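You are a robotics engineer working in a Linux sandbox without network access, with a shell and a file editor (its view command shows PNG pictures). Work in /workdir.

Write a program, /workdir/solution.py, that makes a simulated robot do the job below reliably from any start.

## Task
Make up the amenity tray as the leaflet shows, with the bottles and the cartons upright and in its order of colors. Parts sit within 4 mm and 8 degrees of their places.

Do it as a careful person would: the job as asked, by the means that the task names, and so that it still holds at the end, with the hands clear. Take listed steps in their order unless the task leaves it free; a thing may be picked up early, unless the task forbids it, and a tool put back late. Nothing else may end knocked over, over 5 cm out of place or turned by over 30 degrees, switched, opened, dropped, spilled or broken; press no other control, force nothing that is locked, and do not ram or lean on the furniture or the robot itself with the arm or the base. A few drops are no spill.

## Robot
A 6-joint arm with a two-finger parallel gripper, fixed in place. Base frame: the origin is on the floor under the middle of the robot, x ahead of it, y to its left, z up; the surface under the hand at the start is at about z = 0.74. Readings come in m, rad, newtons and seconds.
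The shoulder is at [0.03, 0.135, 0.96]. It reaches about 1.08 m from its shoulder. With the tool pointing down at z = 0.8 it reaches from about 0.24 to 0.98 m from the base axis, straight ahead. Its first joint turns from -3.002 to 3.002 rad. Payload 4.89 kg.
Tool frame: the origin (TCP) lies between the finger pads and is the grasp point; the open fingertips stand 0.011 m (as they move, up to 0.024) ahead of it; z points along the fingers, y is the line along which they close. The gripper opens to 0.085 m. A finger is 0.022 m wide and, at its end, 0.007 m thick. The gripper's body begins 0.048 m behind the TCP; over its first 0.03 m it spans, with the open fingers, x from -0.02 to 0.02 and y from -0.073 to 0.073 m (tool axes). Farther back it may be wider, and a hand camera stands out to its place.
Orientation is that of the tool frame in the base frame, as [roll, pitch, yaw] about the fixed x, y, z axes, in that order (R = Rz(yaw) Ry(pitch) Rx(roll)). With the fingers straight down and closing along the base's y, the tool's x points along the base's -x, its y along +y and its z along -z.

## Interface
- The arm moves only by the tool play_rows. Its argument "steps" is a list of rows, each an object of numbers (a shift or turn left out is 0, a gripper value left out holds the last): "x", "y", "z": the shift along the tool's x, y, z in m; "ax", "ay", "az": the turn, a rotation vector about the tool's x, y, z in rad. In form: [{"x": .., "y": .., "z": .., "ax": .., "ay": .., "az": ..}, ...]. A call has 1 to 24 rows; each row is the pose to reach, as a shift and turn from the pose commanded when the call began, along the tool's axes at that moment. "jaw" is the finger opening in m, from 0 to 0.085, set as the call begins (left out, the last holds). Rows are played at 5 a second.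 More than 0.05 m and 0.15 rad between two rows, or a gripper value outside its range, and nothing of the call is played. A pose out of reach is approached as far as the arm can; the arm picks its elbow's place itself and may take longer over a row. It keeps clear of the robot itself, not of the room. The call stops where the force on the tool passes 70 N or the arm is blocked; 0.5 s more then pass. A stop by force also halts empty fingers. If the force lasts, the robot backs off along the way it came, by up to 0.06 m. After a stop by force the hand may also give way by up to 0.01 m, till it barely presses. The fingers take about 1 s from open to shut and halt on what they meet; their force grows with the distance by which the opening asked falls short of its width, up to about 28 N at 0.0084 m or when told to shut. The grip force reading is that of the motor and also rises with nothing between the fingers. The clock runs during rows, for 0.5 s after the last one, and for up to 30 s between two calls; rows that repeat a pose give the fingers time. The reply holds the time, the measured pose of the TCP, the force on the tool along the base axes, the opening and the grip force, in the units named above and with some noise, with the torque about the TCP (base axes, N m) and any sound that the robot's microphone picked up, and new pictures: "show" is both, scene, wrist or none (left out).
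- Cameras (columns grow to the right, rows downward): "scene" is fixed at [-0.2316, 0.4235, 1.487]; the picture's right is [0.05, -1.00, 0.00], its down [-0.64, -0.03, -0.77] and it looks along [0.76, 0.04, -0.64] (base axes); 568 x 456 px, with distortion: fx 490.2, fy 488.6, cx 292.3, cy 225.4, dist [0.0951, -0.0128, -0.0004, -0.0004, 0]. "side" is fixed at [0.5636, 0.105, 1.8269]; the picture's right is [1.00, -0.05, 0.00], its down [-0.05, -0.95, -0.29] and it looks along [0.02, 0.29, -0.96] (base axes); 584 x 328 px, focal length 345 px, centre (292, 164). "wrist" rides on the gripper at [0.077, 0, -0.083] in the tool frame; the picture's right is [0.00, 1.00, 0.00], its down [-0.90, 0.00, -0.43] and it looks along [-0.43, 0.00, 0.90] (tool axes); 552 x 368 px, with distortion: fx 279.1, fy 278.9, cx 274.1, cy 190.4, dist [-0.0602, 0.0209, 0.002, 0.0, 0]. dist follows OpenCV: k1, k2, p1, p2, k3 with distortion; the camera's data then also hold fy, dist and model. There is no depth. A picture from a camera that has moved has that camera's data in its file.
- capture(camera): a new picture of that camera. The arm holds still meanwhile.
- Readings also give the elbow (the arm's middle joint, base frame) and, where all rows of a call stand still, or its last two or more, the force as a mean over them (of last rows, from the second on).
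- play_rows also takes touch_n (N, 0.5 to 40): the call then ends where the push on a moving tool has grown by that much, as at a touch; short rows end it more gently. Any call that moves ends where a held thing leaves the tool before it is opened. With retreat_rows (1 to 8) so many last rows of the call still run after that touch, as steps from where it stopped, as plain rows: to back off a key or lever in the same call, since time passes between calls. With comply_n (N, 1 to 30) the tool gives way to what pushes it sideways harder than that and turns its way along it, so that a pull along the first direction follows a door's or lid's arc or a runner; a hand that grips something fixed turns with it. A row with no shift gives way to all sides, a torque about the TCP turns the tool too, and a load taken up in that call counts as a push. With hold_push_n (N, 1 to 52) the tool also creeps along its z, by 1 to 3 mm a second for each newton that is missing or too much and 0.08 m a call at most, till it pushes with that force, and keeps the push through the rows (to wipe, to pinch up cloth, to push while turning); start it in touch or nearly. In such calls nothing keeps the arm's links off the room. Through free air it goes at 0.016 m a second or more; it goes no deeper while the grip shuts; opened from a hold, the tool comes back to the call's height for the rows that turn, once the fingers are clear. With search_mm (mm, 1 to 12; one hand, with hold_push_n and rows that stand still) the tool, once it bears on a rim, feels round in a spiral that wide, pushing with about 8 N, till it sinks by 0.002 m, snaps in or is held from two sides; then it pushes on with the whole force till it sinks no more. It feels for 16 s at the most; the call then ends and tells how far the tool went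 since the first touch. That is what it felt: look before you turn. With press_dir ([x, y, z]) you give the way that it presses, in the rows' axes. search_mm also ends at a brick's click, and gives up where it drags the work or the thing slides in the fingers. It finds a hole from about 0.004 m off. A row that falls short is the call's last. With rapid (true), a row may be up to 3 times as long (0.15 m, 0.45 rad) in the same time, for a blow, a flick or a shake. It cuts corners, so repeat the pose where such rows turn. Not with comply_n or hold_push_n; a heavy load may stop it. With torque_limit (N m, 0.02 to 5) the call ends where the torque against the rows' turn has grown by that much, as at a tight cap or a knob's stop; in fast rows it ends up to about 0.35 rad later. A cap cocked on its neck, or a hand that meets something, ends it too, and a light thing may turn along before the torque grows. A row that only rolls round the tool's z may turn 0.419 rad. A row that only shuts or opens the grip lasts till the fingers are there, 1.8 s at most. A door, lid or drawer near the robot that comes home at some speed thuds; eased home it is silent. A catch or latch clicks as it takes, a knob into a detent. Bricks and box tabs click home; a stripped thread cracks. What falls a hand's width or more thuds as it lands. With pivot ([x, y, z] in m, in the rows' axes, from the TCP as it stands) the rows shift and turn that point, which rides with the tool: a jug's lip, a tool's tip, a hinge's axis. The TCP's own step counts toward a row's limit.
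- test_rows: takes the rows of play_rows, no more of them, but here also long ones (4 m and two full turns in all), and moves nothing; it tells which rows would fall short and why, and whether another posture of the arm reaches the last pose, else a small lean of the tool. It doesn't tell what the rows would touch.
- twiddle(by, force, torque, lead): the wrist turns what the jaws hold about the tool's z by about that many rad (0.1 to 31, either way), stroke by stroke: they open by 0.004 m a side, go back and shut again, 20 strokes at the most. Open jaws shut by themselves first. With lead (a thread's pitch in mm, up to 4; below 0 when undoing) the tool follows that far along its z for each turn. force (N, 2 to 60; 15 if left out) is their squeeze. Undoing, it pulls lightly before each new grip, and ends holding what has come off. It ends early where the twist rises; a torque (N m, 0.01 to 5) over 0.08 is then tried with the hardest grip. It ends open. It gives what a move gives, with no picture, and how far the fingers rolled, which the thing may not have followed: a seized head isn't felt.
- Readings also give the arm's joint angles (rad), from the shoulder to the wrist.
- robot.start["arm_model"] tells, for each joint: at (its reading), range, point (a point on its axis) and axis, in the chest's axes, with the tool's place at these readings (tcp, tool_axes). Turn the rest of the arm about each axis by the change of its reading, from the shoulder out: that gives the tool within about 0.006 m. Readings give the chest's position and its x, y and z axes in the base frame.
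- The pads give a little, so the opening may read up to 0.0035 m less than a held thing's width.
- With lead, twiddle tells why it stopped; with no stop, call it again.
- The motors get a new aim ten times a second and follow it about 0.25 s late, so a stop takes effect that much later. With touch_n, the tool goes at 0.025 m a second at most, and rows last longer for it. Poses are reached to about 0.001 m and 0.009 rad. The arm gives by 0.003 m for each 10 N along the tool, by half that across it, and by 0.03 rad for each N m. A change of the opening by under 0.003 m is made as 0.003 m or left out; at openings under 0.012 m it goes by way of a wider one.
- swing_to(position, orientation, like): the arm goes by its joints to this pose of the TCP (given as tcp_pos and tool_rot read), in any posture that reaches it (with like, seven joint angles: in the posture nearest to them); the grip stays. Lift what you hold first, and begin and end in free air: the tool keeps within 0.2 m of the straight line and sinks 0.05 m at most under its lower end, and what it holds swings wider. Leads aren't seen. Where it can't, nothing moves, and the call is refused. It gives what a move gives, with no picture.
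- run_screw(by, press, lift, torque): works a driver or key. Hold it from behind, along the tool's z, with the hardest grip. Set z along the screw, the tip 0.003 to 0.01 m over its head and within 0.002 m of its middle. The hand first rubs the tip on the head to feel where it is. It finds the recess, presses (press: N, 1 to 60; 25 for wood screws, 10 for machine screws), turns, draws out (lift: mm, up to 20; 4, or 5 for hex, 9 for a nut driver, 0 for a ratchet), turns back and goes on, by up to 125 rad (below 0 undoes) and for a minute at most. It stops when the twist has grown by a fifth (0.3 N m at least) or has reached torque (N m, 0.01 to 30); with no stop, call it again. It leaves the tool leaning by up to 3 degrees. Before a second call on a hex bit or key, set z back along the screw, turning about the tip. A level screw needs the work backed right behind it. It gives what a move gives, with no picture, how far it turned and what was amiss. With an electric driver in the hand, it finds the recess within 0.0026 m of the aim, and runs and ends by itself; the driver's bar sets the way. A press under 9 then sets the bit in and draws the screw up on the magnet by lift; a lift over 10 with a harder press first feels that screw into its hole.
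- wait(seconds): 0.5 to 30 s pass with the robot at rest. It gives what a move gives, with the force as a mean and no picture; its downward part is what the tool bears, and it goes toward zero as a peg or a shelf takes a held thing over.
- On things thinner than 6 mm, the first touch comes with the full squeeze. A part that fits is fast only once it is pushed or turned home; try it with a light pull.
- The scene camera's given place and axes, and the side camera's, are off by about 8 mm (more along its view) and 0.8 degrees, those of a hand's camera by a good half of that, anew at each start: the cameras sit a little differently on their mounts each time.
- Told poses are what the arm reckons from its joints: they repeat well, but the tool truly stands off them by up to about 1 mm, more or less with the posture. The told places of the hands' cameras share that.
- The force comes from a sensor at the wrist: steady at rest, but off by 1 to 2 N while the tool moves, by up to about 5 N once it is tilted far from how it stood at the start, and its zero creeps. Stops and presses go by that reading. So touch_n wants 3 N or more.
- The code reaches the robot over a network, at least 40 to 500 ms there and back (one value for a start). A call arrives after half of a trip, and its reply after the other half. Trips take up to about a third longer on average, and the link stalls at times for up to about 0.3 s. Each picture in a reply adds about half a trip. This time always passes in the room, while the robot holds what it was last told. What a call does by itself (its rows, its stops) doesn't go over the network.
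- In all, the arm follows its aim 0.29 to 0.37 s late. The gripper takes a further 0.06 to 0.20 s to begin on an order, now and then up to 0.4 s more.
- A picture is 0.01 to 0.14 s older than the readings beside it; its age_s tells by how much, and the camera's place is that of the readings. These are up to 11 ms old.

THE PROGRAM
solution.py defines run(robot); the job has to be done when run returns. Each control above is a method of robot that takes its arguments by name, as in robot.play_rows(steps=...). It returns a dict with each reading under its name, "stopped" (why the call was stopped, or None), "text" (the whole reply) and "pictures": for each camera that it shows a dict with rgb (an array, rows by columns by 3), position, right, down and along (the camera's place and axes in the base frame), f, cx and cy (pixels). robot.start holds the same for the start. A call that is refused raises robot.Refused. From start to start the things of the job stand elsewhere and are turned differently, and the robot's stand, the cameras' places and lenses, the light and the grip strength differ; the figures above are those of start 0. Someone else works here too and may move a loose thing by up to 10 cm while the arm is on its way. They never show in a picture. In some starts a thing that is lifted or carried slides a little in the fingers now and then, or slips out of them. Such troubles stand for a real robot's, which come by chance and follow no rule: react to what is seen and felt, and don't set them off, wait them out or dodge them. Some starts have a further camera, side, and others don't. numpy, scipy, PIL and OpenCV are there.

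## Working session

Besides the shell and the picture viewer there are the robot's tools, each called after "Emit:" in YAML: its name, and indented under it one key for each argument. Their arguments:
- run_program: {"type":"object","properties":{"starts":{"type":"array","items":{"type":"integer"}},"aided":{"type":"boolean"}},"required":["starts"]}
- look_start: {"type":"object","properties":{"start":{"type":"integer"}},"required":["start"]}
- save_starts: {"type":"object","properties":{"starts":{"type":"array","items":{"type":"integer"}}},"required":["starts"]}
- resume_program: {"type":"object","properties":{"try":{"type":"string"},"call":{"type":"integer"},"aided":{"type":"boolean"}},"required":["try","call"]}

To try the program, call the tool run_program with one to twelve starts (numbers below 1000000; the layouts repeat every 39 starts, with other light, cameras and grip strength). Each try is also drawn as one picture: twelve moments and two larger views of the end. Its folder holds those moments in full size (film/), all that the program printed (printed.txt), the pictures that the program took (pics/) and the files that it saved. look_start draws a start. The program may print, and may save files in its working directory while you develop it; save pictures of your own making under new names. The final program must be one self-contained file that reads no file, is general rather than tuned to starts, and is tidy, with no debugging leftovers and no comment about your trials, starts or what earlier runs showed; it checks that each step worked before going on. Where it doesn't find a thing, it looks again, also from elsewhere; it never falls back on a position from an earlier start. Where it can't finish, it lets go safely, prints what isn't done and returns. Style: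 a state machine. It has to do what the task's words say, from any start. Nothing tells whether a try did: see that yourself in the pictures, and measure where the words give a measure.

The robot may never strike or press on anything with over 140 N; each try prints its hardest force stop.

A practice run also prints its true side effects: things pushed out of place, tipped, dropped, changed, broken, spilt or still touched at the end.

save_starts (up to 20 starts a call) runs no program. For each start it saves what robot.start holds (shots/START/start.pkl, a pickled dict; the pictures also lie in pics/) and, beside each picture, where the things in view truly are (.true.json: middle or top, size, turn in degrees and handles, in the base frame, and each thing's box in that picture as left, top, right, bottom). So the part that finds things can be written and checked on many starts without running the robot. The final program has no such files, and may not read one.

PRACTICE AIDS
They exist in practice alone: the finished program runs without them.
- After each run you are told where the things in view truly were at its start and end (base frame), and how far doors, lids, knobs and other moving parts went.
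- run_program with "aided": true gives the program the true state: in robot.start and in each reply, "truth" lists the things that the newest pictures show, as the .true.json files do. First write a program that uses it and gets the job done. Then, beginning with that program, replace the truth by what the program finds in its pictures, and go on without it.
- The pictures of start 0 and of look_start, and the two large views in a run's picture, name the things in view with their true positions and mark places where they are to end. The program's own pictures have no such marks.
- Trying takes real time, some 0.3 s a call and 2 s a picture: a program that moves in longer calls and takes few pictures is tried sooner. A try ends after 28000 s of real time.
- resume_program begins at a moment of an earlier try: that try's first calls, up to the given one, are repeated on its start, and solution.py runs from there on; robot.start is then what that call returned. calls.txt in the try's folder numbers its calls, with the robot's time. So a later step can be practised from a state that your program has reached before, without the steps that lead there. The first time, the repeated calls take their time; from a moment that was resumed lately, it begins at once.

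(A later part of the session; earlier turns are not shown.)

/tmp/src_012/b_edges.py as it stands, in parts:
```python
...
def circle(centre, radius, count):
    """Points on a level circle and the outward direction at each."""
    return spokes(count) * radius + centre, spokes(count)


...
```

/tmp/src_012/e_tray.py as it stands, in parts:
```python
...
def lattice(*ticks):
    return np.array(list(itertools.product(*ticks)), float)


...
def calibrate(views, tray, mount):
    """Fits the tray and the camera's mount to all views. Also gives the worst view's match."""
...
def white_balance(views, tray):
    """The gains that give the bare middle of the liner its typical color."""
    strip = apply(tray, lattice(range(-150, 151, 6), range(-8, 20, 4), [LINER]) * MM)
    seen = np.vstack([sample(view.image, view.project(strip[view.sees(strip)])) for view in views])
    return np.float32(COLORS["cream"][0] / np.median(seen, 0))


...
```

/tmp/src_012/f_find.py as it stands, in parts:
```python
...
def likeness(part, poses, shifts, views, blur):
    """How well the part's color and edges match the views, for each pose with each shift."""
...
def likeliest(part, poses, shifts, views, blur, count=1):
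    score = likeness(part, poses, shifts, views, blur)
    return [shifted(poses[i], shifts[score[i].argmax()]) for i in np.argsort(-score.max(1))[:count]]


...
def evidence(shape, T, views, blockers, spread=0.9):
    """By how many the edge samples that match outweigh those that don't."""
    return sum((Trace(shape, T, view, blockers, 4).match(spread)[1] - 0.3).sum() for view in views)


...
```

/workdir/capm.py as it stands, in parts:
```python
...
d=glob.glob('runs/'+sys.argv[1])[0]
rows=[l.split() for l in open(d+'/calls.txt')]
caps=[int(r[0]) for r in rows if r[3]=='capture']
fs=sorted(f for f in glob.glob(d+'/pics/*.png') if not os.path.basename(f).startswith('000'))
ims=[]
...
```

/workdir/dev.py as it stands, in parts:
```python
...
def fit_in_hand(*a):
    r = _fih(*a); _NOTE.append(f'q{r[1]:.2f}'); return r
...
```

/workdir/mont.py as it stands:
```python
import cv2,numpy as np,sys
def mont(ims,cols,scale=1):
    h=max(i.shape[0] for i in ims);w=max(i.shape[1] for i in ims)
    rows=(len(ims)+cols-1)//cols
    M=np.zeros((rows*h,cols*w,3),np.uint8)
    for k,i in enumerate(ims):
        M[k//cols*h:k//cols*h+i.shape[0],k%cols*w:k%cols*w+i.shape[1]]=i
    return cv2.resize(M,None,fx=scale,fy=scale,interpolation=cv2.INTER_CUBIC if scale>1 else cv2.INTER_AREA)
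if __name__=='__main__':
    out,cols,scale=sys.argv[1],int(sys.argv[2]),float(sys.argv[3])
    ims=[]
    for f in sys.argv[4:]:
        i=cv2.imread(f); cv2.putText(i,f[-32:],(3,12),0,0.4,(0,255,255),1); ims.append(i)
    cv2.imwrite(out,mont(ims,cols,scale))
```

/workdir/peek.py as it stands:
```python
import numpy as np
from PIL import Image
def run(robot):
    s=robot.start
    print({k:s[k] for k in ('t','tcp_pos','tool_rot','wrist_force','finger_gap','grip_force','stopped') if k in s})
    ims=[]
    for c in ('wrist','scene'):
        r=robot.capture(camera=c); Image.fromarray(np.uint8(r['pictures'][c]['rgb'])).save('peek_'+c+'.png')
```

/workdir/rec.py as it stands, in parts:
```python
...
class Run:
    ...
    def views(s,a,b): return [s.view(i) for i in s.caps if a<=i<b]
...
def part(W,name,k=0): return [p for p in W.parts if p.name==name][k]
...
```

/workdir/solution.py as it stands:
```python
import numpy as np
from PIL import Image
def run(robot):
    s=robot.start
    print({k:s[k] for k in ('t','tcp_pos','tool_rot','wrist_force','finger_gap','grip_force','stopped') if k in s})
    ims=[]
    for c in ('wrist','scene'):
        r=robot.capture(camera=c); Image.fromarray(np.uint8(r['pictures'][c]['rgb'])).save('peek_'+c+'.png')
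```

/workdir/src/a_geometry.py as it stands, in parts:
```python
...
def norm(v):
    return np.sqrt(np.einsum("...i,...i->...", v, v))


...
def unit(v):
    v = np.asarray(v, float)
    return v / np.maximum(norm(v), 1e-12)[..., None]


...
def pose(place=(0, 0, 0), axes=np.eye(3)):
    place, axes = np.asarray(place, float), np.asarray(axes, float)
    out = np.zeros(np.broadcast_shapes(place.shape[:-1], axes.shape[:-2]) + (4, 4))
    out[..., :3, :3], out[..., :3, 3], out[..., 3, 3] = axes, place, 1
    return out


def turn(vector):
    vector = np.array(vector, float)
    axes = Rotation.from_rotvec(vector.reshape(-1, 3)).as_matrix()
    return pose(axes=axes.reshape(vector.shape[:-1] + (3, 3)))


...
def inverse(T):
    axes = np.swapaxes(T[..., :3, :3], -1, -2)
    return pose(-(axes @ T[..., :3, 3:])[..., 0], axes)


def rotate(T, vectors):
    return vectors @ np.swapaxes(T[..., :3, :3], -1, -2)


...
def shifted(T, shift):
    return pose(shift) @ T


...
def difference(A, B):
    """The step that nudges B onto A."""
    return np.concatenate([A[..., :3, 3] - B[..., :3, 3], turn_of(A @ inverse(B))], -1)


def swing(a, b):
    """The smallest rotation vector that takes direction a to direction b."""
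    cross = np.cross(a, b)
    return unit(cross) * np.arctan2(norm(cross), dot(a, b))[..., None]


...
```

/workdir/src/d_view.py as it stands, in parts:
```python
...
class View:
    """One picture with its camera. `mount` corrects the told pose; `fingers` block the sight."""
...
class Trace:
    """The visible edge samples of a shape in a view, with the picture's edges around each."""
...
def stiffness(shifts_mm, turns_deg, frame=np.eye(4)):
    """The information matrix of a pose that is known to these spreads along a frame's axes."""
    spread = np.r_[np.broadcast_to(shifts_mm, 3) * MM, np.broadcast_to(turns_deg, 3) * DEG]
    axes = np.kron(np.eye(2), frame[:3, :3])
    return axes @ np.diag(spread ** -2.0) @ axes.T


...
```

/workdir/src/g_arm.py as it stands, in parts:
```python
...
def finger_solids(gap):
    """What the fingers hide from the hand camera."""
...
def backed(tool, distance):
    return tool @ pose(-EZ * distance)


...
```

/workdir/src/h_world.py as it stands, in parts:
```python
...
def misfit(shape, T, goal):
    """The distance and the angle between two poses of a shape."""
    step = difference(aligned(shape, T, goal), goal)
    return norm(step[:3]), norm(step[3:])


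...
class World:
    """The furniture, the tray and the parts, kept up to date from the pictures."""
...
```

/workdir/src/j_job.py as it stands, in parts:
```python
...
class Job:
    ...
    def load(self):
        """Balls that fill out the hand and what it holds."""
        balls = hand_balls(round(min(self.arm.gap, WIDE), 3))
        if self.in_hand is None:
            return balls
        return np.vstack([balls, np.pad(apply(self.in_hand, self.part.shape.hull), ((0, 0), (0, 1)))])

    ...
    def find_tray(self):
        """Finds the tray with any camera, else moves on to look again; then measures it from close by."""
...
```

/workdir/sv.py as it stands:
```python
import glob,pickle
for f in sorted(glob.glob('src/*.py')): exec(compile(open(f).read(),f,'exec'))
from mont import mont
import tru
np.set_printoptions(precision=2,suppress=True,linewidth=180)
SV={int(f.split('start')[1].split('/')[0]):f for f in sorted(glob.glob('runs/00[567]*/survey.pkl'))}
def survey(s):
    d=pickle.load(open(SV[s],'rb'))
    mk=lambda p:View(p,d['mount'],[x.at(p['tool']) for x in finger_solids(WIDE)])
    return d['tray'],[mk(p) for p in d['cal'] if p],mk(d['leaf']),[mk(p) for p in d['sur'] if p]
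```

Emit:
resume_program:
  try: "016_start203"
  call: 126
  aided: true

```text
start 203: the program ran to its end; ended at 299 s after 2 calls; force stops 0; side effects: gt bottle2 is still touched; picture: runs/018_start203/film.png
truly, at the start (base frame, m): bamboo bottle stand middle [0.37, 0.891, 0.765], turned -80.0 degrees; guest shampoo bottle middle [0.267, 0.697, 0.794], turned 179.0 degrees; guest conditioner bottle middle [0.25, 0.809, 0.794], turned -59.0 degrees; guest body wash bottle middle [0.213, 0.759, 0.794], turned 48.0 degrees; guest lotion bottle middle [0.361, 0.714, 0.794], turned -45.0 degrees; soap saucer middle [0.099, 0.658, 0.755], turned 125.0 degrees; wrapped soap middle [0.267, 0.599, 0.761], turned -45.0 degrees; frosted rinsing glass middle [0.747, 0.402, 0.79], turned 44.0 degrees; glass cover middle [0.664, 0.325, 0.756], turned 103.0 degrees; frosted rinsing glass middle [0.859, 0.37, 0.79], turned -160.0 degrees; glass cover middle [0.781, 0.281, 0.756], turned 53.0 degrees; dental kit carton middle [0.713, 0.24, 0.783], turned 102.0 degrees; shower cap carton middle [0.563, 0.273, 0.783], turned -108.0 degrees; cotton pad carton middle [0.605, 0.231, 0.783], turned 23.0 degrees; amenity tray middle [0.481, 0.502, 0.762], turned -45.0 degrees
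truly, at the end (base frame, m): bamboo bottle stand middle [0.469, 0.586, 0.772], turned 135.0 degrees; guest shampoo bottle middle [0.424, 0.63, 0.806], turned 109.0 degrees; guest conditioner bottle middle [0.454, 0.601, 0.806], turned 11.0 degrees; guest body wash bottle middle [0.212, 0.759, 0.803], turned 48.0 degrees; guest lotion bottle middle [0.361, 0.714, 0.794], turned -45.0 degrees; soap saucer middle [0.099, 0.658, 0.755], turned 125.0 degrees; wrapped soap middle [0.267, 0.599, 0.761], turned -45.0 degrees; frosted rinsing glass middle [0.747, 0.402, 0.79], turned 44.0 degrees; glass cover middle [0.664, 0.325, 0.756], turned 103.0 degrees; frosted rinsing glass middle [0.859, 0.37, 0.79], turned -160.0 degrees; glass cover middle [0.781, 0.281, 0.756], turned 53.0 degrees; dental kit carton middle [0.713, 0.24, 0.783], turned 102.0 degrees; shower cap carton middle [0.563, 0.273, 0.783], turned -108.0 degrees; cotton pad carton middle [0.605, 0.231, 0.783], turned 23.0 degrees; amenity tray middle [0.481, 0.502, 0.762], turned -45.0 degrees; amenity board middle [0.499, 0.52, 0.745], turned -45.0 degrees
{'t': 297.5, 'tcp_pos': [0.213, 0.7591, 0.8453], 'tool_rot': [-3.142, -0.003, 0.777], 'wrist_force': [0.0, 0.1, -1.9], 'finger_gap': 0.0312, 'grip_force': 11.5, 'stopped': None}
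```

Emit:
resume_program:
  try: "016_start203"
  call: 128
  aided: true

```text
start 203: the program ran to its end; ended at 311 s after 2 calls; force stops 0; side effects: gt bottle2 is still touched; picture: runs/019_start203/film.png
truly, at the start (base frame, m): bamboo bottle stand middle [0.37, 0.891, 0.765], turned -80.0 degrees; guest shampoo bottle middle [0.267, 0.697, 0.794], turned 179.0 degrees; guest conditioner bottle middle [0.25, 0.809, 0.794], turned -59.0 degrees; guest body wash bottle middle [0.213, 0.759, 0.794], turned 48.0 degrees; guest lotion bottle middle [0.361, 0.714, 0.794], turned -45.0 degrees; soap saucer middle [0.099, 0.658, 0.755], turned 125.0 degrees; wrapped soap middle [0.267, 0.599, 0.761], turned -45.0 degrees; frosted rinsing glass middle [0.747, 0.402, 0.79], turned 44.0 degrees; glass cover middle [0.664, 0.325, 0.756], turned 103.0 degrees; frosted rinsing glass middle [0.859, 0.37, 0.79], turned -160.0 degrees; glass cover middle [0.781, 0.281, 0.756], turned 53.0 degrees; dental kit carton middle [0.713, 0.24, 0.783], turned 102.0 degrees; shower cap carton middle [0.563, 0.273, 0.783], turned -108.0 degrees; cotton pad carton middle [0.605, 0.231, 0.783], turned 23.0 degrees; amenity tray middle [0.481, 0.502, 0.762], turned -45.0 degrees
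truly, at the end (base frame, m): bamboo bottle stand middle [0.469, 0.586, 0.772], turned 135.0 degrees; guest shampoo bottle middle [0.424, 0.632, 0.807], turned 114.0 degrees; guest conditioner bottle middle [0.454, 0.601, 0.806], turned 11.0 degrees; guest body wash bottle middle [0.426, 0.609, 0.892], turned -165.0 degrees; guest lotion bottle middle [0.361, 0.714, 0.794], turned -45.0 degrees; soap saucer middle [0.099, 0.658, 0.755], turned 125.0 degrees; wrapped soap middle [0.267, 0.599, 0.761], turned -45.0 degrees; frosted rinsing glass middle [0.747, 0.402, 0.79], turned 44.0 degrees; glass cover middle [0.664, 0.325, 0.756], turned 103.0 degrees; frosted rinsing glass middle [0.859, 0.37, 0.79], turned -160.0 degrees; glass cover middle [0.781, 0.281, 0.756], turned 53.0 degrees; dental kit carton middle [0.713, 0.24, 0.783], turned 102.0 degrees; shower cap carton middle [0.563, 0.273, 0.783], turned -108.0 degrees; cotton pad carton middle [0.605, 0.231, 0.783], turned 23.0 degrees; amenity tray middle [0.481, 0.502, 0.762], turned -45.0 degrees; amenity board middle [0.499, 0.52, 0.745], turned -45.0 degrees
{'t': 309.2, 'tcp_pos': [0.4282, 0.61, 0.9347], 'tool_rot': [-3.142, 0.0, -2.953], 'wrist_force': [0.2, 0.5, -1.8], 'finger_gap': 0.0312, 'grip_force': 11.5, 'stopped': None}
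```

Emit:
resume_program:
  try: "016_start203"
  call: 397
  aided: true

```text
start 203: the program ran to its end; ended at 916 s after 2 calls; force stops 0; side effects: none; picture: runs/020_start203/film.png
truly, at the start (base frame, m): bamboo bottle stand middle [0.37, 0.891, 0.765], turned -80.0 degrees; guest shampoo bottle middle [0.267, 0.697, 0.794], turned 179.0 degrees; guest conditioner bottle middle [0.25, 0.809, 0.794], turned -59.0 degrees; guest body wash bottle middle [0.213, 0.759, 0.794], turned 48.0 degrees; guest lotion bottle middle [0.361, 0.714, 0.794], turned -45.0 degrees; soap saucer middle [0.099, 0.658, 0.755], turned 125.0 degrees; wrapped soap middle [0.267, 0.599, 0.761], turned -45.0 degrees; frosted rinsing glass middle [0.747, 0.402, 0.79], turned 44.0 degrees; glass cover middle [0.664, 0.325, 0.756], turned 103.0 degrees; frosted rinsing glass middle [0.859, 0.37, 0.79], turned -160.0 degrees; glass cover middle [0.781, 0.281, 0.756], turned 53.0 degrees; dental kit carton middle [0.713, 0.24, 0.783], turned 102.0 degrees; shower cap carton middle [0.563, 0.273, 0.783], turned -108.0 degrees; cotton pad carton middle [0.605, 0.231, 0.783], turned 23.0 degrees; amenity tray middle [0.481, 0.502, 0.762], turned -45.0 degrees
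truly, at the end (base frame, m): bamboo bottle stand middle [0.455, 0.597, 0.772], turned 136.0 degrees; guest shampoo bottle middle [0.41, 0.641, 0.806], turned 114.0 degrees; guest conditioner bottle middle [0.44, 0.612, 0.806], turned 15.0 degrees; guest body wash bottle middle [0.402, 0.491, 0.786], turned 48.0 degrees; guest lotion bottle middle [0.64, 0.604, 0.766], turned 100.0 degrees; soap saucer middle [0.098, 0.658, 0.755], turned 126.0 degrees; wrapped soap middle [0.267, 0.599, 0.761], turned -45.0 degrees; frosted rinsing glass middle [0.747, 0.402, 0.79], turned 44.0 degrees; glass cover middle [0.664, 0.325, 0.756], turned 103.0 degrees; frosted rinsing glass middle [0.859, 0.37, 0.79], turned -160.0 degrees; glass cover middle [0.781, 0.281, 0.756], turned 53.0 degrees; dental kit carton middle [0.713, 0.24, 0.783], turned 102.0 degrees; shower cap carton middle [0.563, 0.273, 0.783], turned -108.0 degrees; cotton pad carton middle [0.605, 0.231, 0.783], turned 23.0 degrees; amenity tray middle [0.471, 0.513, 0.762], turned -44.0 degrees; amenity board middle [0.498, 0.52, 0.745], turned -45.0 degrees
{'t': 914.6, 'tcp_pos': [0.5157, 0.6266, 0.9285], 'tool_rot': [-2.911, -0.037, -0.677], 'wrist_force': [-1.3, -1.4, -0.9], 'finger_gap': 0.0172, 'grip_force': 0.2, 'stopped': None}
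```

```bash
cd /workdir && cp final_015.py solution.py; cat src/f_find.py | sed -n 1,75p; sed -n '/^def calibrate/,/^def white/p' src/e_tray.py
```

```text
# --------------------------------------------------------------------------------------
# Finding the parts
# --------------------------------------------------------------------------------------

def some(rows, count):
    return rows[np.random.default_rng(0).permutation(len(rows))[:count]]


def resting_turns(shape, lying=90 * DEG):
    """The ways a shape can stand or lie on a level top."""
    yaws = turn(np.arange(0, 360, 15)[:, None] * DEG * EZ)
    standing = yaws[:1] if shape.is_round else yaws[:12]
    sides = [EX] if shape.is_round else [EX, EY]
    return np.vstack([standing, standing @ turn(EX * np.pi), *[yaws @ turn(s * lying) for s in sides]])


def likeness(part, poses, shifts, views, blur):
    """How well the part's color and edges match the views, for each pose with each shift."""
    shape, middle = part.shape, poses[:, :3, 3].mean(0)
    edges, skin, normals = some(shape.edges, 100), some(shape.skin, 80), some(shape.normals, 80)
    sums, counts = np.zeros((2, 3, len(poses), len(shifts)))
    for view in views:
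        pixel = norm(middle - view.eye) / view.focal[0]
        clues = np.dstack([view.edge_field, view.chance(part.color), view.clear])
        clues = cv2.GaussianBlur(clues, (0, 0), blur / pixel)
        clues[..., :2] *= np.hypot(1, 1.2 * blur / pixel)
        moves = np.float32(view.project(middle + shifts) - view.project(middle))
        for i, T in enumerate(poses):
            eye = apply(inverse(T), view.eye)
            points, across, shows, contour = outline(edges, eye)
            facing = dot(normals, unit(eye - skin)) > 0.25
            groups = points[shows], skin[facing], (points + across * (0.003 + blur))[contour]
            pixels = [view.project(apply(T, group)) for group in groups]
            x, y = unit(view.project(apply(T, (points + edges[:, 3:6] * MM)[shows])) - pixels[0]).T
            rim, inside, outside = (sample(clues, np.float32(p)[:, None] + moves) for p in pixels)
            sums[:, i] += [(y * y - x * x) @ rim[..., 0] - 2 * x * y @ rim[..., 1],
                           inside[..., 2].sum(0), outside[..., 2].sum(0)]
            counts[:, i] += [values[..., 3].sum(0) for values in (rim, inside, outside)]
    rim, inside, outside = sums / (counts + 8)
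    return rim + 0.5 * (inside - outside)


def likeliest(part, poses, shifts, views, blur, count=1):
    score = likeness(part, poses, shifts, views, blur)
    return [shifted(poses[i], shifts[score[i].argmax()]) for i in np.argsort(-score.max(1))[:count]]


def color_match(part, T, views, blockers):
    """How much of the visible skin of a part at this pose has its color."""
    skin, normals, chances = apply(T, part.shape.skin), rotate(T, part.shape.normals), [[0.0]]
    for view in views:
        seen = view.sees(skin + normals * 0.002, blockers) & (dot(normals, unit(view.eye - skin)) > 0.25)
        chances.append(sample(view.chance(part.color), view.project(skin[seen])))
    return float(np.concatenate(chances).mean())


def spots(part, views, ground, blockers, count):
    """The points of a grid on the ground where most views show the part's color."""
    chances = np.array([sample(cv2.blur(view.chance(part.color), (5, 5)), view.project(ground)) for view in views])
    likely, score = chances.max(0) > 0.3, np.zeros(ground.shape[:2])
    seen = np.array([view.sees(ground[likely] + EZ * 0.005, blockers) for view in views])
    score[likely] = ((np.abs(chances[:, likely]) ** 0.5 * seen).sum(0) / (seen.sum(0) + 0.4)) ** 3
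    score = ndimage.gaussian_filter(score, 2)
    return [ground[j, i] for j, i in peaks(score, 11, count) if score[j, i] > 0.01]


def polished(part, T, views):
    for size in (1, 0.6):
        turns = lattice(*[[0]] * 3, *[(-1, 0, 1)] * 3) * size * 9 * DEG
        T, = likeliest(part, nudged(T, turns), lattice(*[range(-2, 3)] * 3) * size * 0.003, views, size * 0.002)
    return T


def calibrate(views, tray, mount):
    """Fits the tray and the camera's mount to all views. Also gives the worst view's match."""
    prior = np.zeros((12, 12))
    prior[:6, :6], prior[6:, 6:] = stiffness((1e3, 1e3, 0.5), (0.03, 0.03, 1e3)), stiffness(3, 0.25)
    for spread in (9, 7, 5, 3.5, 2.5, 1.8, 1.3, 1.0, 0.8, 0.8):
        for view in views:
            view.remount(mount)
        traces = [Trace(TRAY, tray, view, (), 2.5 * spread + 1) for view in views]
        rows = [np.hstack([trace.jacobian(tray[:3, 3]),
                           -trace.jacobian(view.eye) @ np.kron(np.eye(2), view.T[:3, :3])])
                for trace, view in zip(traces, views)]
        strayed = np.r_[0, 0, tray[2, 3] - BOARD_HEIGHT, swing(EZ, tray[:3, 2]), difference(mount, np.eye(4))]
        step, weights = settle(traces, rows, spread, prior, strayed)
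        tray, mount = nudged(tray, step[:6]), nudged(mount, step[6:])
    for view in views:
        view.remount(mount)
    return tray, mount, min(w.sum() / max(len(w), 1) for w in weights)


def white_balance(views, tray):
```

```bash
cd /workdir && cat > picrun.py <<'E'
import glob,os,json,numpy as np,cv2
from solution import *
np.set_printoptions(precision=1,suppress=True,linewidth=200)
def MD(d): return np.r_[d[:3]/MM,d[3:]/DEG].round(1)
class PicRun:
    def __init__(s,pat):
        d=s.d=glob.glob('runs/'+pat)[0]
        rows=[l.split() for l in open(d+'/calls.txt')]
        s.caps=[int(r[0]) for r in rows if r[3]=='capture']
        s.fs=sorted(f for f in glob.glob(d+'/pics/*.png') if not os.path.basename(f).startswith('000'))
        s.mount,s.balance=np.eye(4),1.0
        s.cam=pose((0.077,0,-0.083),Rotation.from_matrix(np.column_stack([[0,1,0],unit([-.903,0,-.43]),unit([-.43,0,.903])])).as_matrix())
        w=[c for c,f in zip(s.caps,s.fs) if 'wrist' in f][1:7]
        vs=[s.view(c)[0] for c in w]
        s.tray=find_tray(vs[0])[0]
        for k in range(1,7): s.tray,s.mount,q=calibrate(vs[:k],s.tray,s.mount)
        s.balance=white_balance(vs,s.tray)
    def view(s,c,gap=0.085):
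        f=s.fs[s.caps.index(c)]; p=json.load(open(f[:-3]+'json')); p['rgb']=cv2.imread(f)[...,::-1]
        tool=View(p).told@inverse(s.cam)
        return View(p,s.mount,[x.at(tool) for x in finger_solids(gap)],s.balance),tool
def draw(v,things,sc=3):
    im=cv2.resize(np.uint8(np.clip(v.image*1.5,0,255))[...,::-1],None,fx=sc,fy=sc,interpolation=cv2.INTER_CUBIC)
    for shape,T,col in things:
        for p in Trace(shape,T,v,(),1).pixels: cv2.circle(im,tuple(int(x) for x in (p+.5)*sc),1,col,-1)
    return im
E
python - <<'E'
from picrun import *
from mont import mont
R=PicRun('016*203'); W=World(); part=W.parts[2]; print(part.name, R.tray[:3,3]*1e3)
v,tool=R.view(390,0.038)
T=pose((0.713,0.24,0.783))@turn(EZ*102*DEG)
T,q=fit(CARTON,T,[v],(),prior=stiffness((2,2,.02),(.02,.02,2)))
ih=inverse(backed(tool,-STANDOFF))@T; print(q,MD(difference(ih,np.eye(4)))); ih0=ih
tray=pose((0.471,0.513,0.75))@turn(EZ*-43.7*DEG)
ims=[]
for c in (397,407,414,424,430,436,442,452,461):
    v,tool=R.view(c,0.0195)
    T,q=fit_in_hand(part,ih,tool,v); ih=inverse(tool)@T
    print(c,round(q,2),MD(difference(ih,ih0)),'tool in tray',MD(difference(inverse(tray)@tool,np.eye(4)))[:3],'pitch',round(np.degrees(np.arcsin(tool[2,0])),1))
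    ims.append(draw(v,[(CARTON,T,(0,255,255))])[380:1060,690:990])
cv2.imwrite('v/a.png',mont(ims,5,1))
E
```

```text
blue carton [481.3 502.5 750.2]
0.9086474867595407 [  0.5   1.3  32.8  -0.6 180.   -0.6]
397 0.51 [-0.3 -1.  -0.2  0.2  0.7 -0.1] tool in tray [ -0.5 -45.5 127.8] pitch -0.3
407 0.58 [-0.3 -1.1 -0.4  0.3  1.3 -0.1] tool in tray [ -0.9 -45.5 125.3] pitch -1.6
414 0.63 [ 0.1 -1.2  0.4  0.4  0.6 -0.1] tool in tray [ -1.4 -45.4 126.5] pitch -1.1
424 0.56 [-0.3 -1.1  0.2  0.5  3.1 -0.1] tool in tray [ -1.3 -45.1 127.1] pitch -0.5
430 0.93 [ 0.7 -1.1  8.4  0.4  0.5 -0.1] tool in tray [  0.2 -44.6 126.6] pitch -1.1
436 0.93 [ 0.8 -1.3  8.5  0.6  0.7 -0.1] tool in tray [ -0.1 -45.2 125.5] pitch -0.8
442 0.91 [ 0.7 -1.2  8.6  0.6  0.8 -0.1] tool in tray [  0.1 -44.8 125.4] pitch -1.5
452 0.95 [ 0.8 -1.2  8.2  0.6  2.1 -0.1] tool in tray [ -2.3 -46.  125.7] pitch -3.3
461 0.97 [ 0.8 -1.2  7.5  0.6  2.7 -0.1] tool in tray [-290.9 -221.6   88.1] pitch -4.0
```

View /workdir/v/a.png

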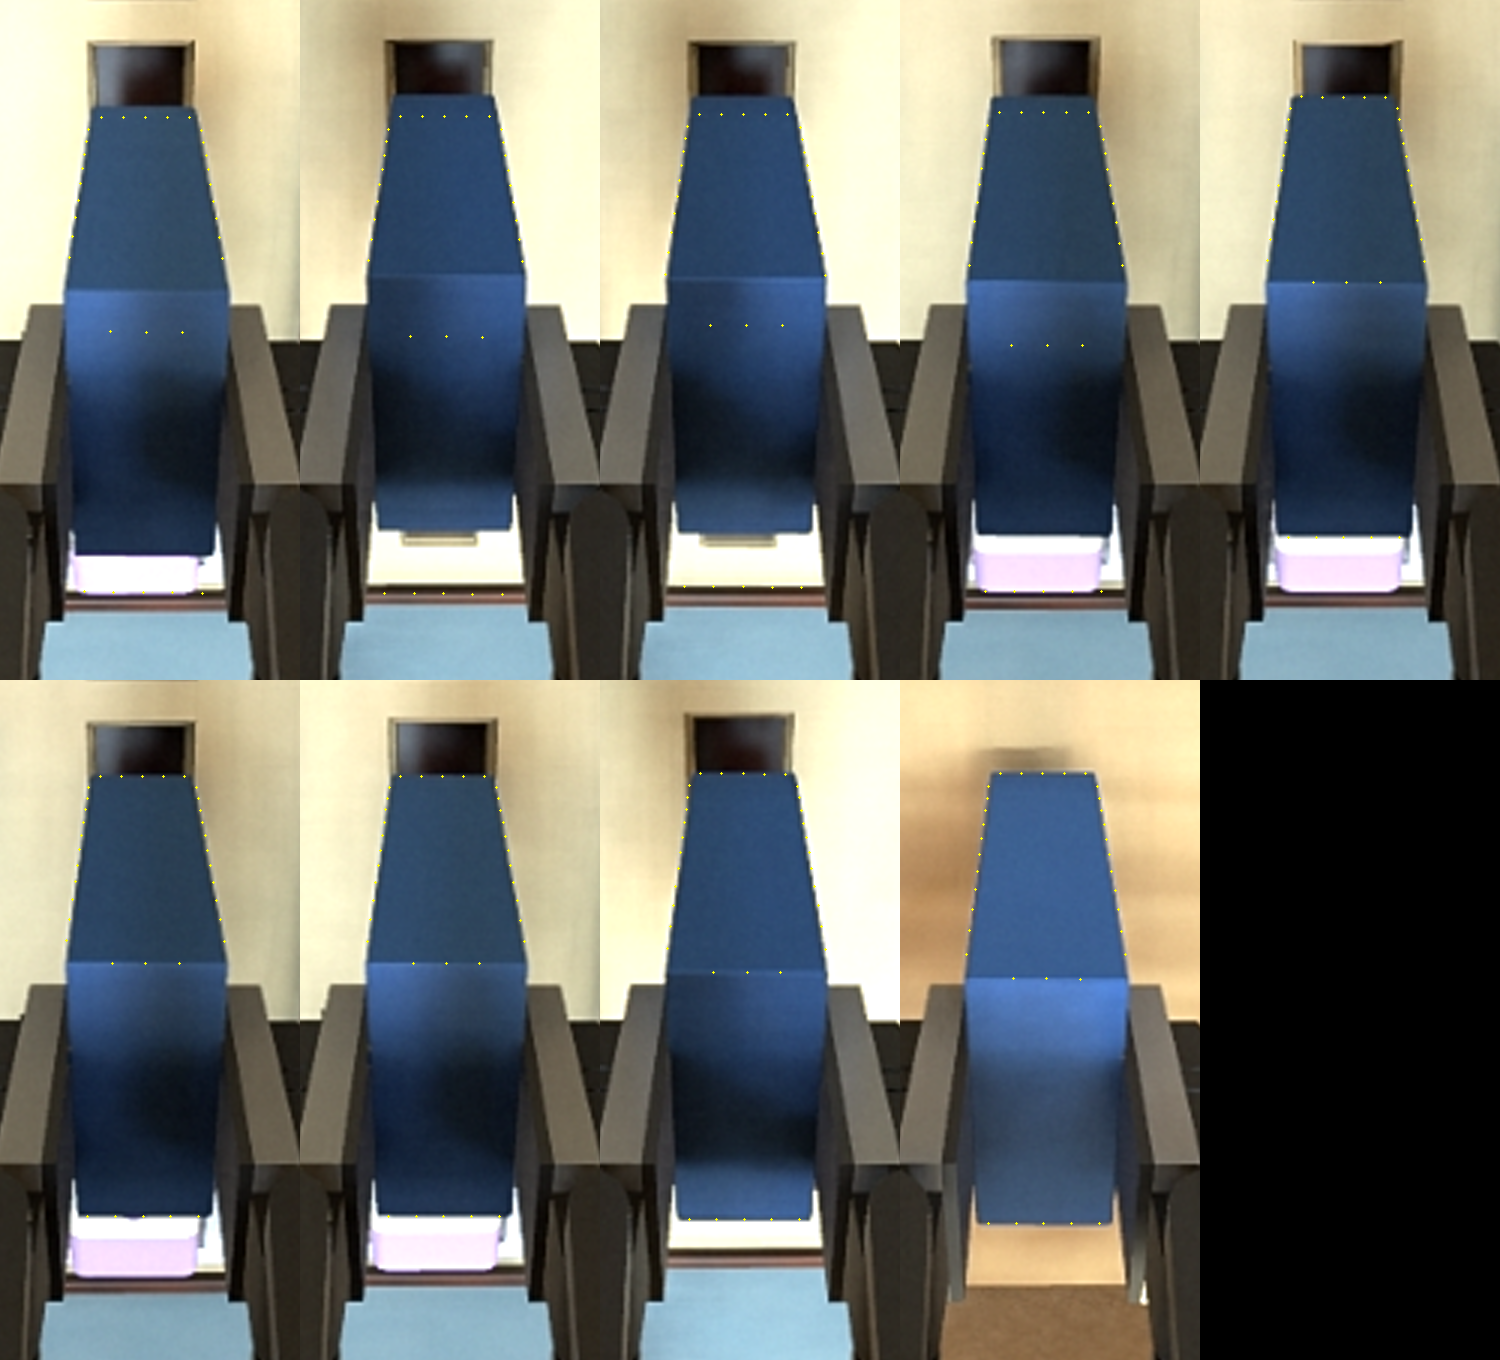

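```bash
cd /workdir; cat rec.py; sed -n 76,116p src/f_find.py; python - <<'E'
from picrun import *
R=PicRun('016*203'); W=World(); part=W.parts[2]
v,tool=R.view(390,0.038)
T=pose((0.713,0.24,0.783))@turn(EZ*102*DEG)
T,q=fit(CARTON,T,[v],(),prior=stiffness((2,2,.02),(.02,.02,2)))
ih=inverse(backed(tool,-STANDOFF))@T
for c in (397,407,414,424):
    view,tool=R.view(c,0.0195)
    swings = tool @ turn(np.arange(-50, 51, 5)[:, None] * DEG * EY) @ ih
    slides = rotate(tool, lattice(np.arange(-12, 13, 1.5), [0], np.arange(-9, 19, 1.5)) * MM)
    prior = stiffness((0.7, 0.5, 0.7), (0.3, 1.5, 0.2), tool)
    for G in (tool@ih,*likeliest(part, swings, slides, [view], 0.001, 3),tool@shifted(ih,EZ*.007)):
        T,q=fit(part.shape, G, [view], (), (4, 2.5, 1.8, 1.3), prior)
        print(c,MD(difference(inverse(tool)@T,ih)),round(q,2),round(evidence(part.shape,T,[view],(),1.3),1),likeness(part,T[None],np.zeros((1,3)),[view],.001).round(3).item())
E
```

```text
# load a dev run: R=Run('runs/009_start12'); R.view(call_index), R.views(c0,c1), R.world(call)
from sv import *
import os
class Run:
    def __init__(s,d):
        if not os.path.isdir(d): d=sorted(glob.glob(f'runs/{d}'))[-1]
        s.d=d; s.start,s.calls,s.snap=pickle.load(open(d+'/rec.pkl','rb'))
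        fs=sorted([f for f in glob.glob(d+'/pics/*.png') if not os.path.basename(f).startswith('000_')],key=lambda f:int(os.path.basename(f).split('_')[0]))
        s.caps=[i for i,c in enumerate(s.calls) if c[0]=='capture']; s.file=dict(zip(s.caps,fs))
        s.mount,s.balance=s.snap[-1]['mount'],s.snap[-1]['balance']
    def reading(s,i):
        while not(s.calls[i][2] and 'tcp_pos' in s.calls[i][2]): i-=1
        r=s.calls[i][2]; return pose(r['tcp_pos'],Rotation.from_euler('xyz',r['tool_rot']).as_matrix()),r['finger_gap']
    def view(s,i):
        (n,p),=s.calls[i][2]['pictures'].items(); p={**p,'rgb':cv2.imread(s.file[i])[...,::-1]}
        if n!='wrist': return View(p)
        T,g=s.reading(i); v=View(p,s.mount,[x.at(T) for x in finger_solids(g)],s.balance); v.tool=T; v.i=i; return v
    def views(s,a,b): return [s.view(i) for i in s.caps if a<=i<b]
    def at(s,c0,name=None):
        k=[k for k,x in enumerate(s.snap) if x['c0']==c0 and (x['c1']>c0 if name is None else x['name']==name)][0]; return k
    def world(s,k):
        x=s.snap[k]; W=World(); W.room=x['room']; W.tray.T=x['tray']; W.leaflet=[Solid(*l) for l in x['leaflet']]
        W.seats=leaflet_steps(['amber','white','green','pink'],['blue','orange','black'])
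        for p,T in zip(W.parts,x['parts']): p.T=T
        return W
def draw(v,items,scale=2,blockers=(),crop=None,gain=1.4):
    im=cv2.resize(np.uint8(np.clip(v.image[...,::-1]*(0.8+(gain-.8)*v.clear[...,None])+20*(1-v.clear[...,None]),0,255)),None,fx=scale,fy=scale,interpolation=cv2.INTER_CUBIC)
    for sh,T in items:
        if sh is None: continue
        t=Trace(sh,T,v,blockers,3); o,w=t.match(0.9)
        for p,ww in zip(t.pixels,w):
            cv2.circle(im,tuple(np.int32(((p+.5)*scale-.5)*16)),16,(0,255,0) if ww>.4 else (0,0,255),-1,cv2.LINE_AA,4)
    if crop:
        c=(v.project(items[0][1][:3,3])*scale); im=cv2.getRectSubPix(im,(crop,crop),tuple(map(float,np.round(c))))
    return im
def part(W,name,k=0): return [p for p in W.parts if p.name==name][k]
def _before(s,c): return s.world(max(k for k,x in enumerate(s.snap) if x['c0']<c))
Run.before=_before
def guesses_at(part, spot, views, askew):
    """Likely poses of a part near this spot on the ground; `askew` admits any posture."""
    turns = pose(axes=Rotation.random(500, 0).as_matrix()) if askew else resting_turns(part.shape)
    poses = shifted(turns, spot + part.shape.depth(turns)[:, None] * EZ)
    reach = np.linspace(-1, 1, 17) * max(0.035, 0.8 * part.shape.half.max())
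    shifts = lattice(reach, reach, (-0.018, -0.008, 0.002, 0.012) if askew else (-0.004, 0.004))
    return [polished(part, T, views) for T in likeliest(part, poses, shifts, views, 0.003, 3)]


def evidence(shape, T, views, blockers, spread=0.9):
    """By how many the edge samples that match outweigh those that don't."""
    return sum((Trace(shape, T, view, blockers, 4).match(spread)[1] - 0.3).sum() for view in views)


def brand_contrast(T, views, blockers):
    """How much a light line of print stands out where a carton at this pose has its brand."""
    contrasts = [0.0]
    for view, side in itertools.product(views, (-1, 1)):
        points = apply(T, lattice(range(-12, 13, 2), [10 * side], (17.2, 21.5, 26)) * MM)
        sight = view.eye - T[:3, 3]
        facing = side * T[:3, 1] @ unit(sight)
        if facing > 0.15 and view.sees(points + unit(sight) * 0.003, blockers).all():
            lines = tones(sample(view.image, view.project(points)))[0].reshape(-1, 3).mean(0)
            contrasts.append(lines @ (-0.5, 1, -0.5) * facing / norm(sight))
    return sum(contrasts)


def right_way_up(shape, T, views, blockers):
    """The fit at T or the one with its ends swapped, whichever the views speak for."""
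    def merit(T):
        if shape is CARTON:
            return brand_contrast(T, views, blockers) + 0.04 * T[2, 2]
        if shape is GLASS:
            return fit(shape, T, views, blockers, (0.6,))[1] + np.clip(T[2, 2] / 2, -0.03, 0.03)
        return evidence(shape, T, views, blockers) * (1 + 0.05 * T[2, 2])

    fits = [fit(shape, T @ flip, views, blockers, (2, 1.3, 0.9)) for flip in (np.eye(4), turn(EX * np.pi))]
    return max(fits, key=lambda found: merit(found[0]))


def fit_in_hand(part, in_hand, tool, view):
397 [-0.  -1.1 -0.3  0.1  1.4 -0.1] 0.54 13.0 0.773
397 [10.6  0.4 -5.2 -0.  13.8  0. ] 0.5 5.1 0.628
397 [-8.5  0.2 12.8  0.2  7.2 -0. ] 0.32 2.5 0.514
397 [10.2  0.2 -4.4 -0.  21.   0. ] 0.35 4.6 0.572
397 [-0.  -1.1  6.   0.1 -0.6 -0.1] 0.94 21.2 0.863
407 [ 0.3 -1.1  0.6  0.1 -0.  -0.1] 0.59 14.8 0.739
407 [-8.7  0.4 15.2  0.1  5.2  0. ] 0.27 2.1 0.362
407 [ 5.4  0.  -7.8 -0.  30.2 -0. ] 0.33 3.7 0.481
407 [-7.9  0.3 16.9 -0.1 -5.   0. ] 0.39 6.7 0.483
407 [ 1.2 -1.1  8.   0.2 -0.1 -0.1] 0.83 20.3 0.863
414 [ 0.  -1.1  0.5  0.2  0.3 -0.1] 0.61 15.5 0.772
414 [  9.1   0.4 -13.   -0.1  30.6   0. ] 0.49 4.7 0.549
414 [-8.8  0.3 15.   0.1  5.1  0. ] 0.19 -0.5 0.355
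414 [-12.3   0.9  18.3  -0.1  -9.1   0. ] 0.38 7.0 0.44
414 [ 0.8 -1.1  7.9  0.2  0.4 -0.1] 0.87 18.5 0.867
424 [-0.1 -1.1 -0.1  0.2  0.  -0.1] 0.49 13.6 0.749
424 [-7.1 -0.3  5.7  0.   9.1  0. ] 0.32 3.9 0.471
424 [-8.6  0.3 12.4  0.1  4.8  0. ] 0.22 -0.3 0.382
424 [11.   0.3 -3.5 -0.1 14.   0. ] 0.56 8.7 0.632
424 [ 0.8 -1.1  8.3  0.2  0.3 -0.1] 0.91 21.6 0.857
```

```bash
cd /workdir && cat > t_slide.py <<'E'
import sys,time
from rec import *
cv2.setNumThreads(1)
def new(part, in_hand, tool, view, N=4):
    across = in_hand[1, :3]
    face = across * ((1, 1, 0) if part.shape.is_round else np.abs(across) == np.abs(across).max())
    skew = swing(rotate(in_hand, face), EY)
    squarings = turn(np.linspace(0, 1, 1 + round(norm(skew) / (6 * DEG)))[:, None] * skew)
    sags = pose(np.arange(-3, 28, 3)[:, None] * MM * unit(tool[2, :3] * (-1, 0, -1)))
    swings = turn(np.arange(-60, 61, 5)[:, None] * DEG * EY)
    poses = (tool @ swings[:, None, None] @ sags[:, None] @ squarings @ in_hand).reshape(-1, 4, 4)
    slides = rotate(tool, lattice(np.arange(-12, 13, 1.5), (-0.8, 0, 0.8), [0]) * MM)
    prior = stiffness((0.7, 0.5, 0.7), np.add((0.3, 1.5, 0.2), norm(skew) / DEG / 8), tool)
    fits = [fit(part.shape, T, [view], (), (4, 2.5, 1.8, 1.3), prior)
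            for T in (tool @ in_hand, *likeliest(part, poses, slides, [view], 0.001, N))]
    scores = [evidence(part.shape, T, [view], (), 1.3) for T, _ in fits]
    return fits[np.argmax(scores) if max(scores) > 1.1 * scores[0] + 2 else 0]
def new2(part, in_hand, tool, view):
    across = in_hand[1, :3]
    face = across * ((1, 1, 0) if part.shape.is_round else np.abs(across) == np.abs(across).max())
    skew = swing(rotate(in_hand, face), EY)
    squarings = turn(np.linspace(0, 1, 1 + round(norm(skew) / (6 * DEG)))[:, None] * skew)
    sags = pose(np.arange(0, 28, 3)[:, None] * MM * unit(tool[2, :3] * (-1, 0, -1)))
    swings = turn(np.arange(-60, 61, 5)[:, None] * DEG * EY)
    poses = (tool @ swings[:, None, None] @ sags[:, None] @ squarings @ in_hand).reshape(-1, 4, 4)
    slides = rotate(tool, lattice(np.arange(-12, 13, 1.5), [0], (-6, 0)) * MM)
    prior = stiffness((0.7, 0.5, 0.7), np.add((0.3, 1.5, 0.2), norm(skew) / DEG / 8), tool)
    fits = [fit(part.shape, T, [view], (), (4, 2.5, 1.8, 1.3), prior)
            for T in (*(tool @ sags @ in_hand), *likeliest(part, poses, slides, [view], 0.001, 3))]
    scores = [evidence(part.shape, T, [view], (), 1.3) for T, _ in fits]
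    return fits[np.argmax(scores) if max(scores) > 1.1 * scores[0] + 2 else 0]
def cases(pats):
    for pat in pats:
        for d in sorted(glob.glob('runs/'+pat)):
            R=Run(d); W=World()
            for x in R.snap:
                if x['name']=='line_up' and x['in_hand'] is not None:
                    yield d,x['c0'],W.parts[x['part']],x['in_hand'],x['ih0'],R.views(x['c0'],x['c1'])[0]
if __name__=='__main__':
    fs={n:globals()[n] for n in sys.argv[1].split(',')}; res={}
    rng=np.random.default_rng(1)
    for d,c,p,ih,ih0,v in cases(sys.argv[2:]):
        g=unit(v.tool[2,:3]*(-1,0,-1))
        for kind,(s,a) in dict(none=(0,0),small=(rng.uniform(2,6),0),big=(rng.uniform(6,22),0),swing=(rng.uniform(0,10),rng.uniform(-25,25))).items():
            if p.shape in (COVER,SAUCER): s=min(s,9)
            e=shifted(turn(EY*a*DEG)@ih,-g*s*MM+rng.normal(0,.3,3)*MM)
            for n,f in fs.items():
                t=time.time(); T,q=f(p,e,v.tool,v); m=misfit(p.shape,T,v.tool@ih)
                res.setdefault((kind,n,p.name.split()[-1]),[]).append((m[0]/MM,m[1]/DEG,time.time()-t))
    for kind in ('none','small','big','swing'):
        for n in fs:
            print(kind.ljust(6),n.ljust(12),' '.join(f"{k[2]} {int(((r[:,0]>2)|(r[:,1]>3)).sum())}/{int(((r[:,0]>4)|(r[:,1]>6)).sum())}/{len(r)}" for k,r in ((k,np.array(r)) for k,r in res.items()) if k[:2]==(kind,n)),'t%.2f'%np.mean([x[2] for k,r in res.items() if k[:2]==(kind,n) for x in r]))
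E
export OMP_NUM_THREADS=1 OPENBLAS_NUM_THREADS=1; (python t_slide.py fit_in_hand,new,new2 '014*t13?' '014*t14[0-3]' > v/s1.txt 2>&1 & python t_slide.py fit_in_hand,new,new2 '014*t14[5-9]' '014*t15?' > v/s2.txt 2>&1; wait); cat v/s1.txt v/s2.txt
```

```text
none   fit_in_hand  stand 0/0/6 bottle 0/0/24 glass 0/0/13 cover 0/0/12 saucer 0/0/6 soap 0/0/6 carton 0/0/23 t0.08
none   new          stand 0/0/6 bottle 0/0/24 glass 0/0/13 cover 0/0/12 saucer 0/0/6 soap 0/0/6 carton 4/4/23 t0.14
none   new2         stand 0/0/6 bottle 0/0/24 glass 0/0/13 cover 0/0/12 saucer 0/0/6 soap 0/0/6 carton 4/4/23 t0.17
small  fit_in_hand  stand 1/0/6 bottle 14/8/24 glass 4/3/13 cover 3/0/12 saucer 0/0/6 soap 2/1/6 carton 13/5/23 t0.05
small  new          stand 0/0/6 bottle 2/1/24 glass 0/0/13 cover 3/0/12 saucer 0/0/6 soap 0/0/6 carton 8/4/23 t0.14
small  new2         stand 0/0/6 bottle 3/0/24 glass 0/0/13 cover 1/0/12 saucer 0/0/6 soap 0/0/6 carton 7/4/23 t0.17
big    fit_in_hand  stand 5/4/6 bottle 22/18/24 glass 13/12/13 cover 9/6/12 saucer 6/4/6 soap 4/4/6 carton 23/22/23 t0.05
big    new          stand 0/0/6 bottle 6/1/24 glass 0/0/13 cover 0/0/12 saucer 0/0/6 soap 0/0/6 carton 6/5/23 t0.14
big    new2         stand 0/0/6 bottle 3/0/24 glass 0/0/13 cover 0/0/12 saucer 0/0/6 soap 0/0/6 carton 5/5/23 t0.17
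swing  fit_in_hand  stand 4/4/6 bottle 20/16/24 glass 8/7/13 cover 6/6/12 saucer 5/5/6 soap 3/1/6 carton 19/17/23 t0.05
swing  new          stand 0/0/6 bottle 4/1/24 glass 0/0/13 cover 0/0/12 saucer 0/0/6 soap 0/0/6 carton 5/5/23 t0.14
swing  new2         stand 0/0/6 bottle 7/2/24 glass 0/0/13 cover 0/0/12 saucer 1/0/6 soap 0/0/6 carton 9/8/23 t0.17
none   fit_in_hand  stand 0/0/6 bottle 0/0/25 glass 0/0/12 cover 0/0/12 saucer 0/0/6 soap 0/0/7 carton 1/1/19 t0.08
none   new          stand 0/0/6 bottle 0/0/25 glass 0/0/12 cover 0/0/12 saucer 0/0/6 soap 0/0/7 carton 1/1/19 t0.14
none   new2         stand 0/0/6 bottle 0/0/25 glass 0/0/12 cover 0/0/12 saucer 0/0/6 soap 0/0/7 carton 1/1/19 t0.17
small  fit_in_hand  stand 0/0/6 bottle 14/9/25 glass 2/2/12 cover 0/0/12 saucer 2/1/6 soap 2/0/7 carton 12/5/19 t0.05
small  new          stand 0/0/6 bottle 2/1/25 glass 0/0/12 cover 0/0/12 saucer 0/0/6 soap 0/0/7 carton 4/2/19 t0.14
small  new2         stand 0/0/6 bottle 2/0/25 glass 0/0/12 cover 0/0/12 saucer 0/0/6 soap 0/0/7 carton 5/2/19 t0.17
big    fit_in_hand  stand 4/4/6 bottle 23/23/25 glass 12/11/12 cover 11/9/12 saucer 6/5/6 soap 4/2/7 carton 19/16/19 t0.05
big    new          stand 0/0/6 bottle 2/0/25 glass 0/0/12 cover 0/0/12 saucer 0/0/6 soap 0/0/7 carton 5/1/19 t0.14
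big    new2         stand 0/0/6 bottle 0/0/25 glass 0/0/12 cover 0/0/12 saucer 0/0/6 soap 0/0/7 carton 3/1/19 t0.17
swing  fit_in_hand  stand 3/2/6 bottle 17/16/25 glass 9/9/12 cover 5/5/12 saucer 6/5/6 soap 4/2/7 carton 15/11/19 t0.05
swing  new          stand 0/0/6 bottle 4/1/25 glass 0/0/12 cover 0/0/12 saucer 0/0/6 soap 1/0/7 carton 5/2/19 t0.14
swing  new2         stand 0/0/6 bottle 4/2/25 glass 1/0/12 cover 0/0/12 saucer 0/0/6 soap 1/0/7 carton 7/2/19 t0.17
```

```bash
cd /workdir && export OMP_NUM_THREADS=1 OPENBLAS_NUM_THREADS=1; python - <<'E'
from t_slide import *
from mont import mont
def MD(d): return np.r_[d[:3]/MM,d[3:]/DEG].round(1)
np.set_printoptions(precision=1,suppress=True,linewidth=200)
ims=[];rng=np.random.default_rng(2)
for d,c,p,ih,ih0,v in cases(['014*']):
    if p.shape not in (CARTON,BOTTLE): continue
    T,q=new2(p,ih,v.tool,v)
    ev=lambda T: round(evidence(p.shape,T,[v],(),1.3),1)
    if misfit(p.shape,T,v.tool@ih)[0]>.002:
        print('NONE',d[-3:],c,p.name,MD(difference(inverse(v.tool)@T,ih))[[0,2,4]],ev(v.tool@ih),ev(T))
        ims+=[draw(v,[(p.shape,X)],2)[260:720,480:640] for X in (v.tool@ih,T)]
        continue
    g=unit(v.tool[2,:3]*(-1,0,-1))
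    for s,a in ((rng.uniform(2,6),0),(rng.uniform(6,22),0)):
        e=shifted(turn(EY*a*DEG)@ih,-g*s*MM)
        T,q=new2(p,e,v.tool,v); m=misfit(p.shape,T,v.tool@ih)
        if m[0]>.002 or m[1]>3*DEG: print(d[-3:],c,p.name,round(s,1),MD(difference(inverse(v.tool)@T,ih))[[0,2,4]],ev(v.tool@ih),ev(T))
cv2.imwrite('v/a.png',mont(ims,10,1))
E
```

```text
138 107 white bottle 7.5 [-1.3  1.9  0.7] 15.7 19.1
138 373 orange carton 3.7 [ 0.8 -2.3 -0.5] 19.9 16.8
140 307 blue carton 5.4 [ 1.1 -3.2  1. ] 16.6 13.5
140 307 blue carton 13.0 [-1.1  7.4 -1.4] 16.6 16.6
NONE 140 350 black carton [ 0.2 17.9 -0.5] 11.8 21.8
NONE 140 356 black carton [ 0.1 17.8  0.1] 11.8 20.9
NONE 140 364 black carton [-0.3 17.4 -0.3] 10.1 22.1
NONE 140 373 black carton [ 1.7 16.2 -1. ] 5.2 9.9
NONE 140 379 black carton [-1.   2.6  0.3] 11.3 15.4
142 307 blue carton 2.1 [-0.2 -2.3  1.5] 18.2 14.6
143 85 amber bottle 4.0 [-1.1  1.9  0.2] 24.4 25.8
143 85 amber bottle 21.0 [-1.   1.8  0.2] 24.4 25.9
143 107 white bottle 15.2 [-1.2  1.7  1. ] 16.5 17.9
143 131 green bottle 4.5 [-1.4  2.9  0. ] 22.0 23.8
143 131 green bottle 14.1 [-1.2  2.5 -0.1] 22.0 24.7
143 323 blue carton 4.8 [ 0.8 -2.7  0.9] 17.6 15.4
145 427 black carton 4.1 [-0.7  2.2  0.5] 14.3 19.4
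145 427 black carton 6.1 [-1.3  3.   0.6] 14.3 19.7
NONE 147 305 blue carton [-1.  5. -1.] 15.7 22.1
NONE 147 311 blue carton [-0.9  2.7  0.6] 15.6 22.8
```

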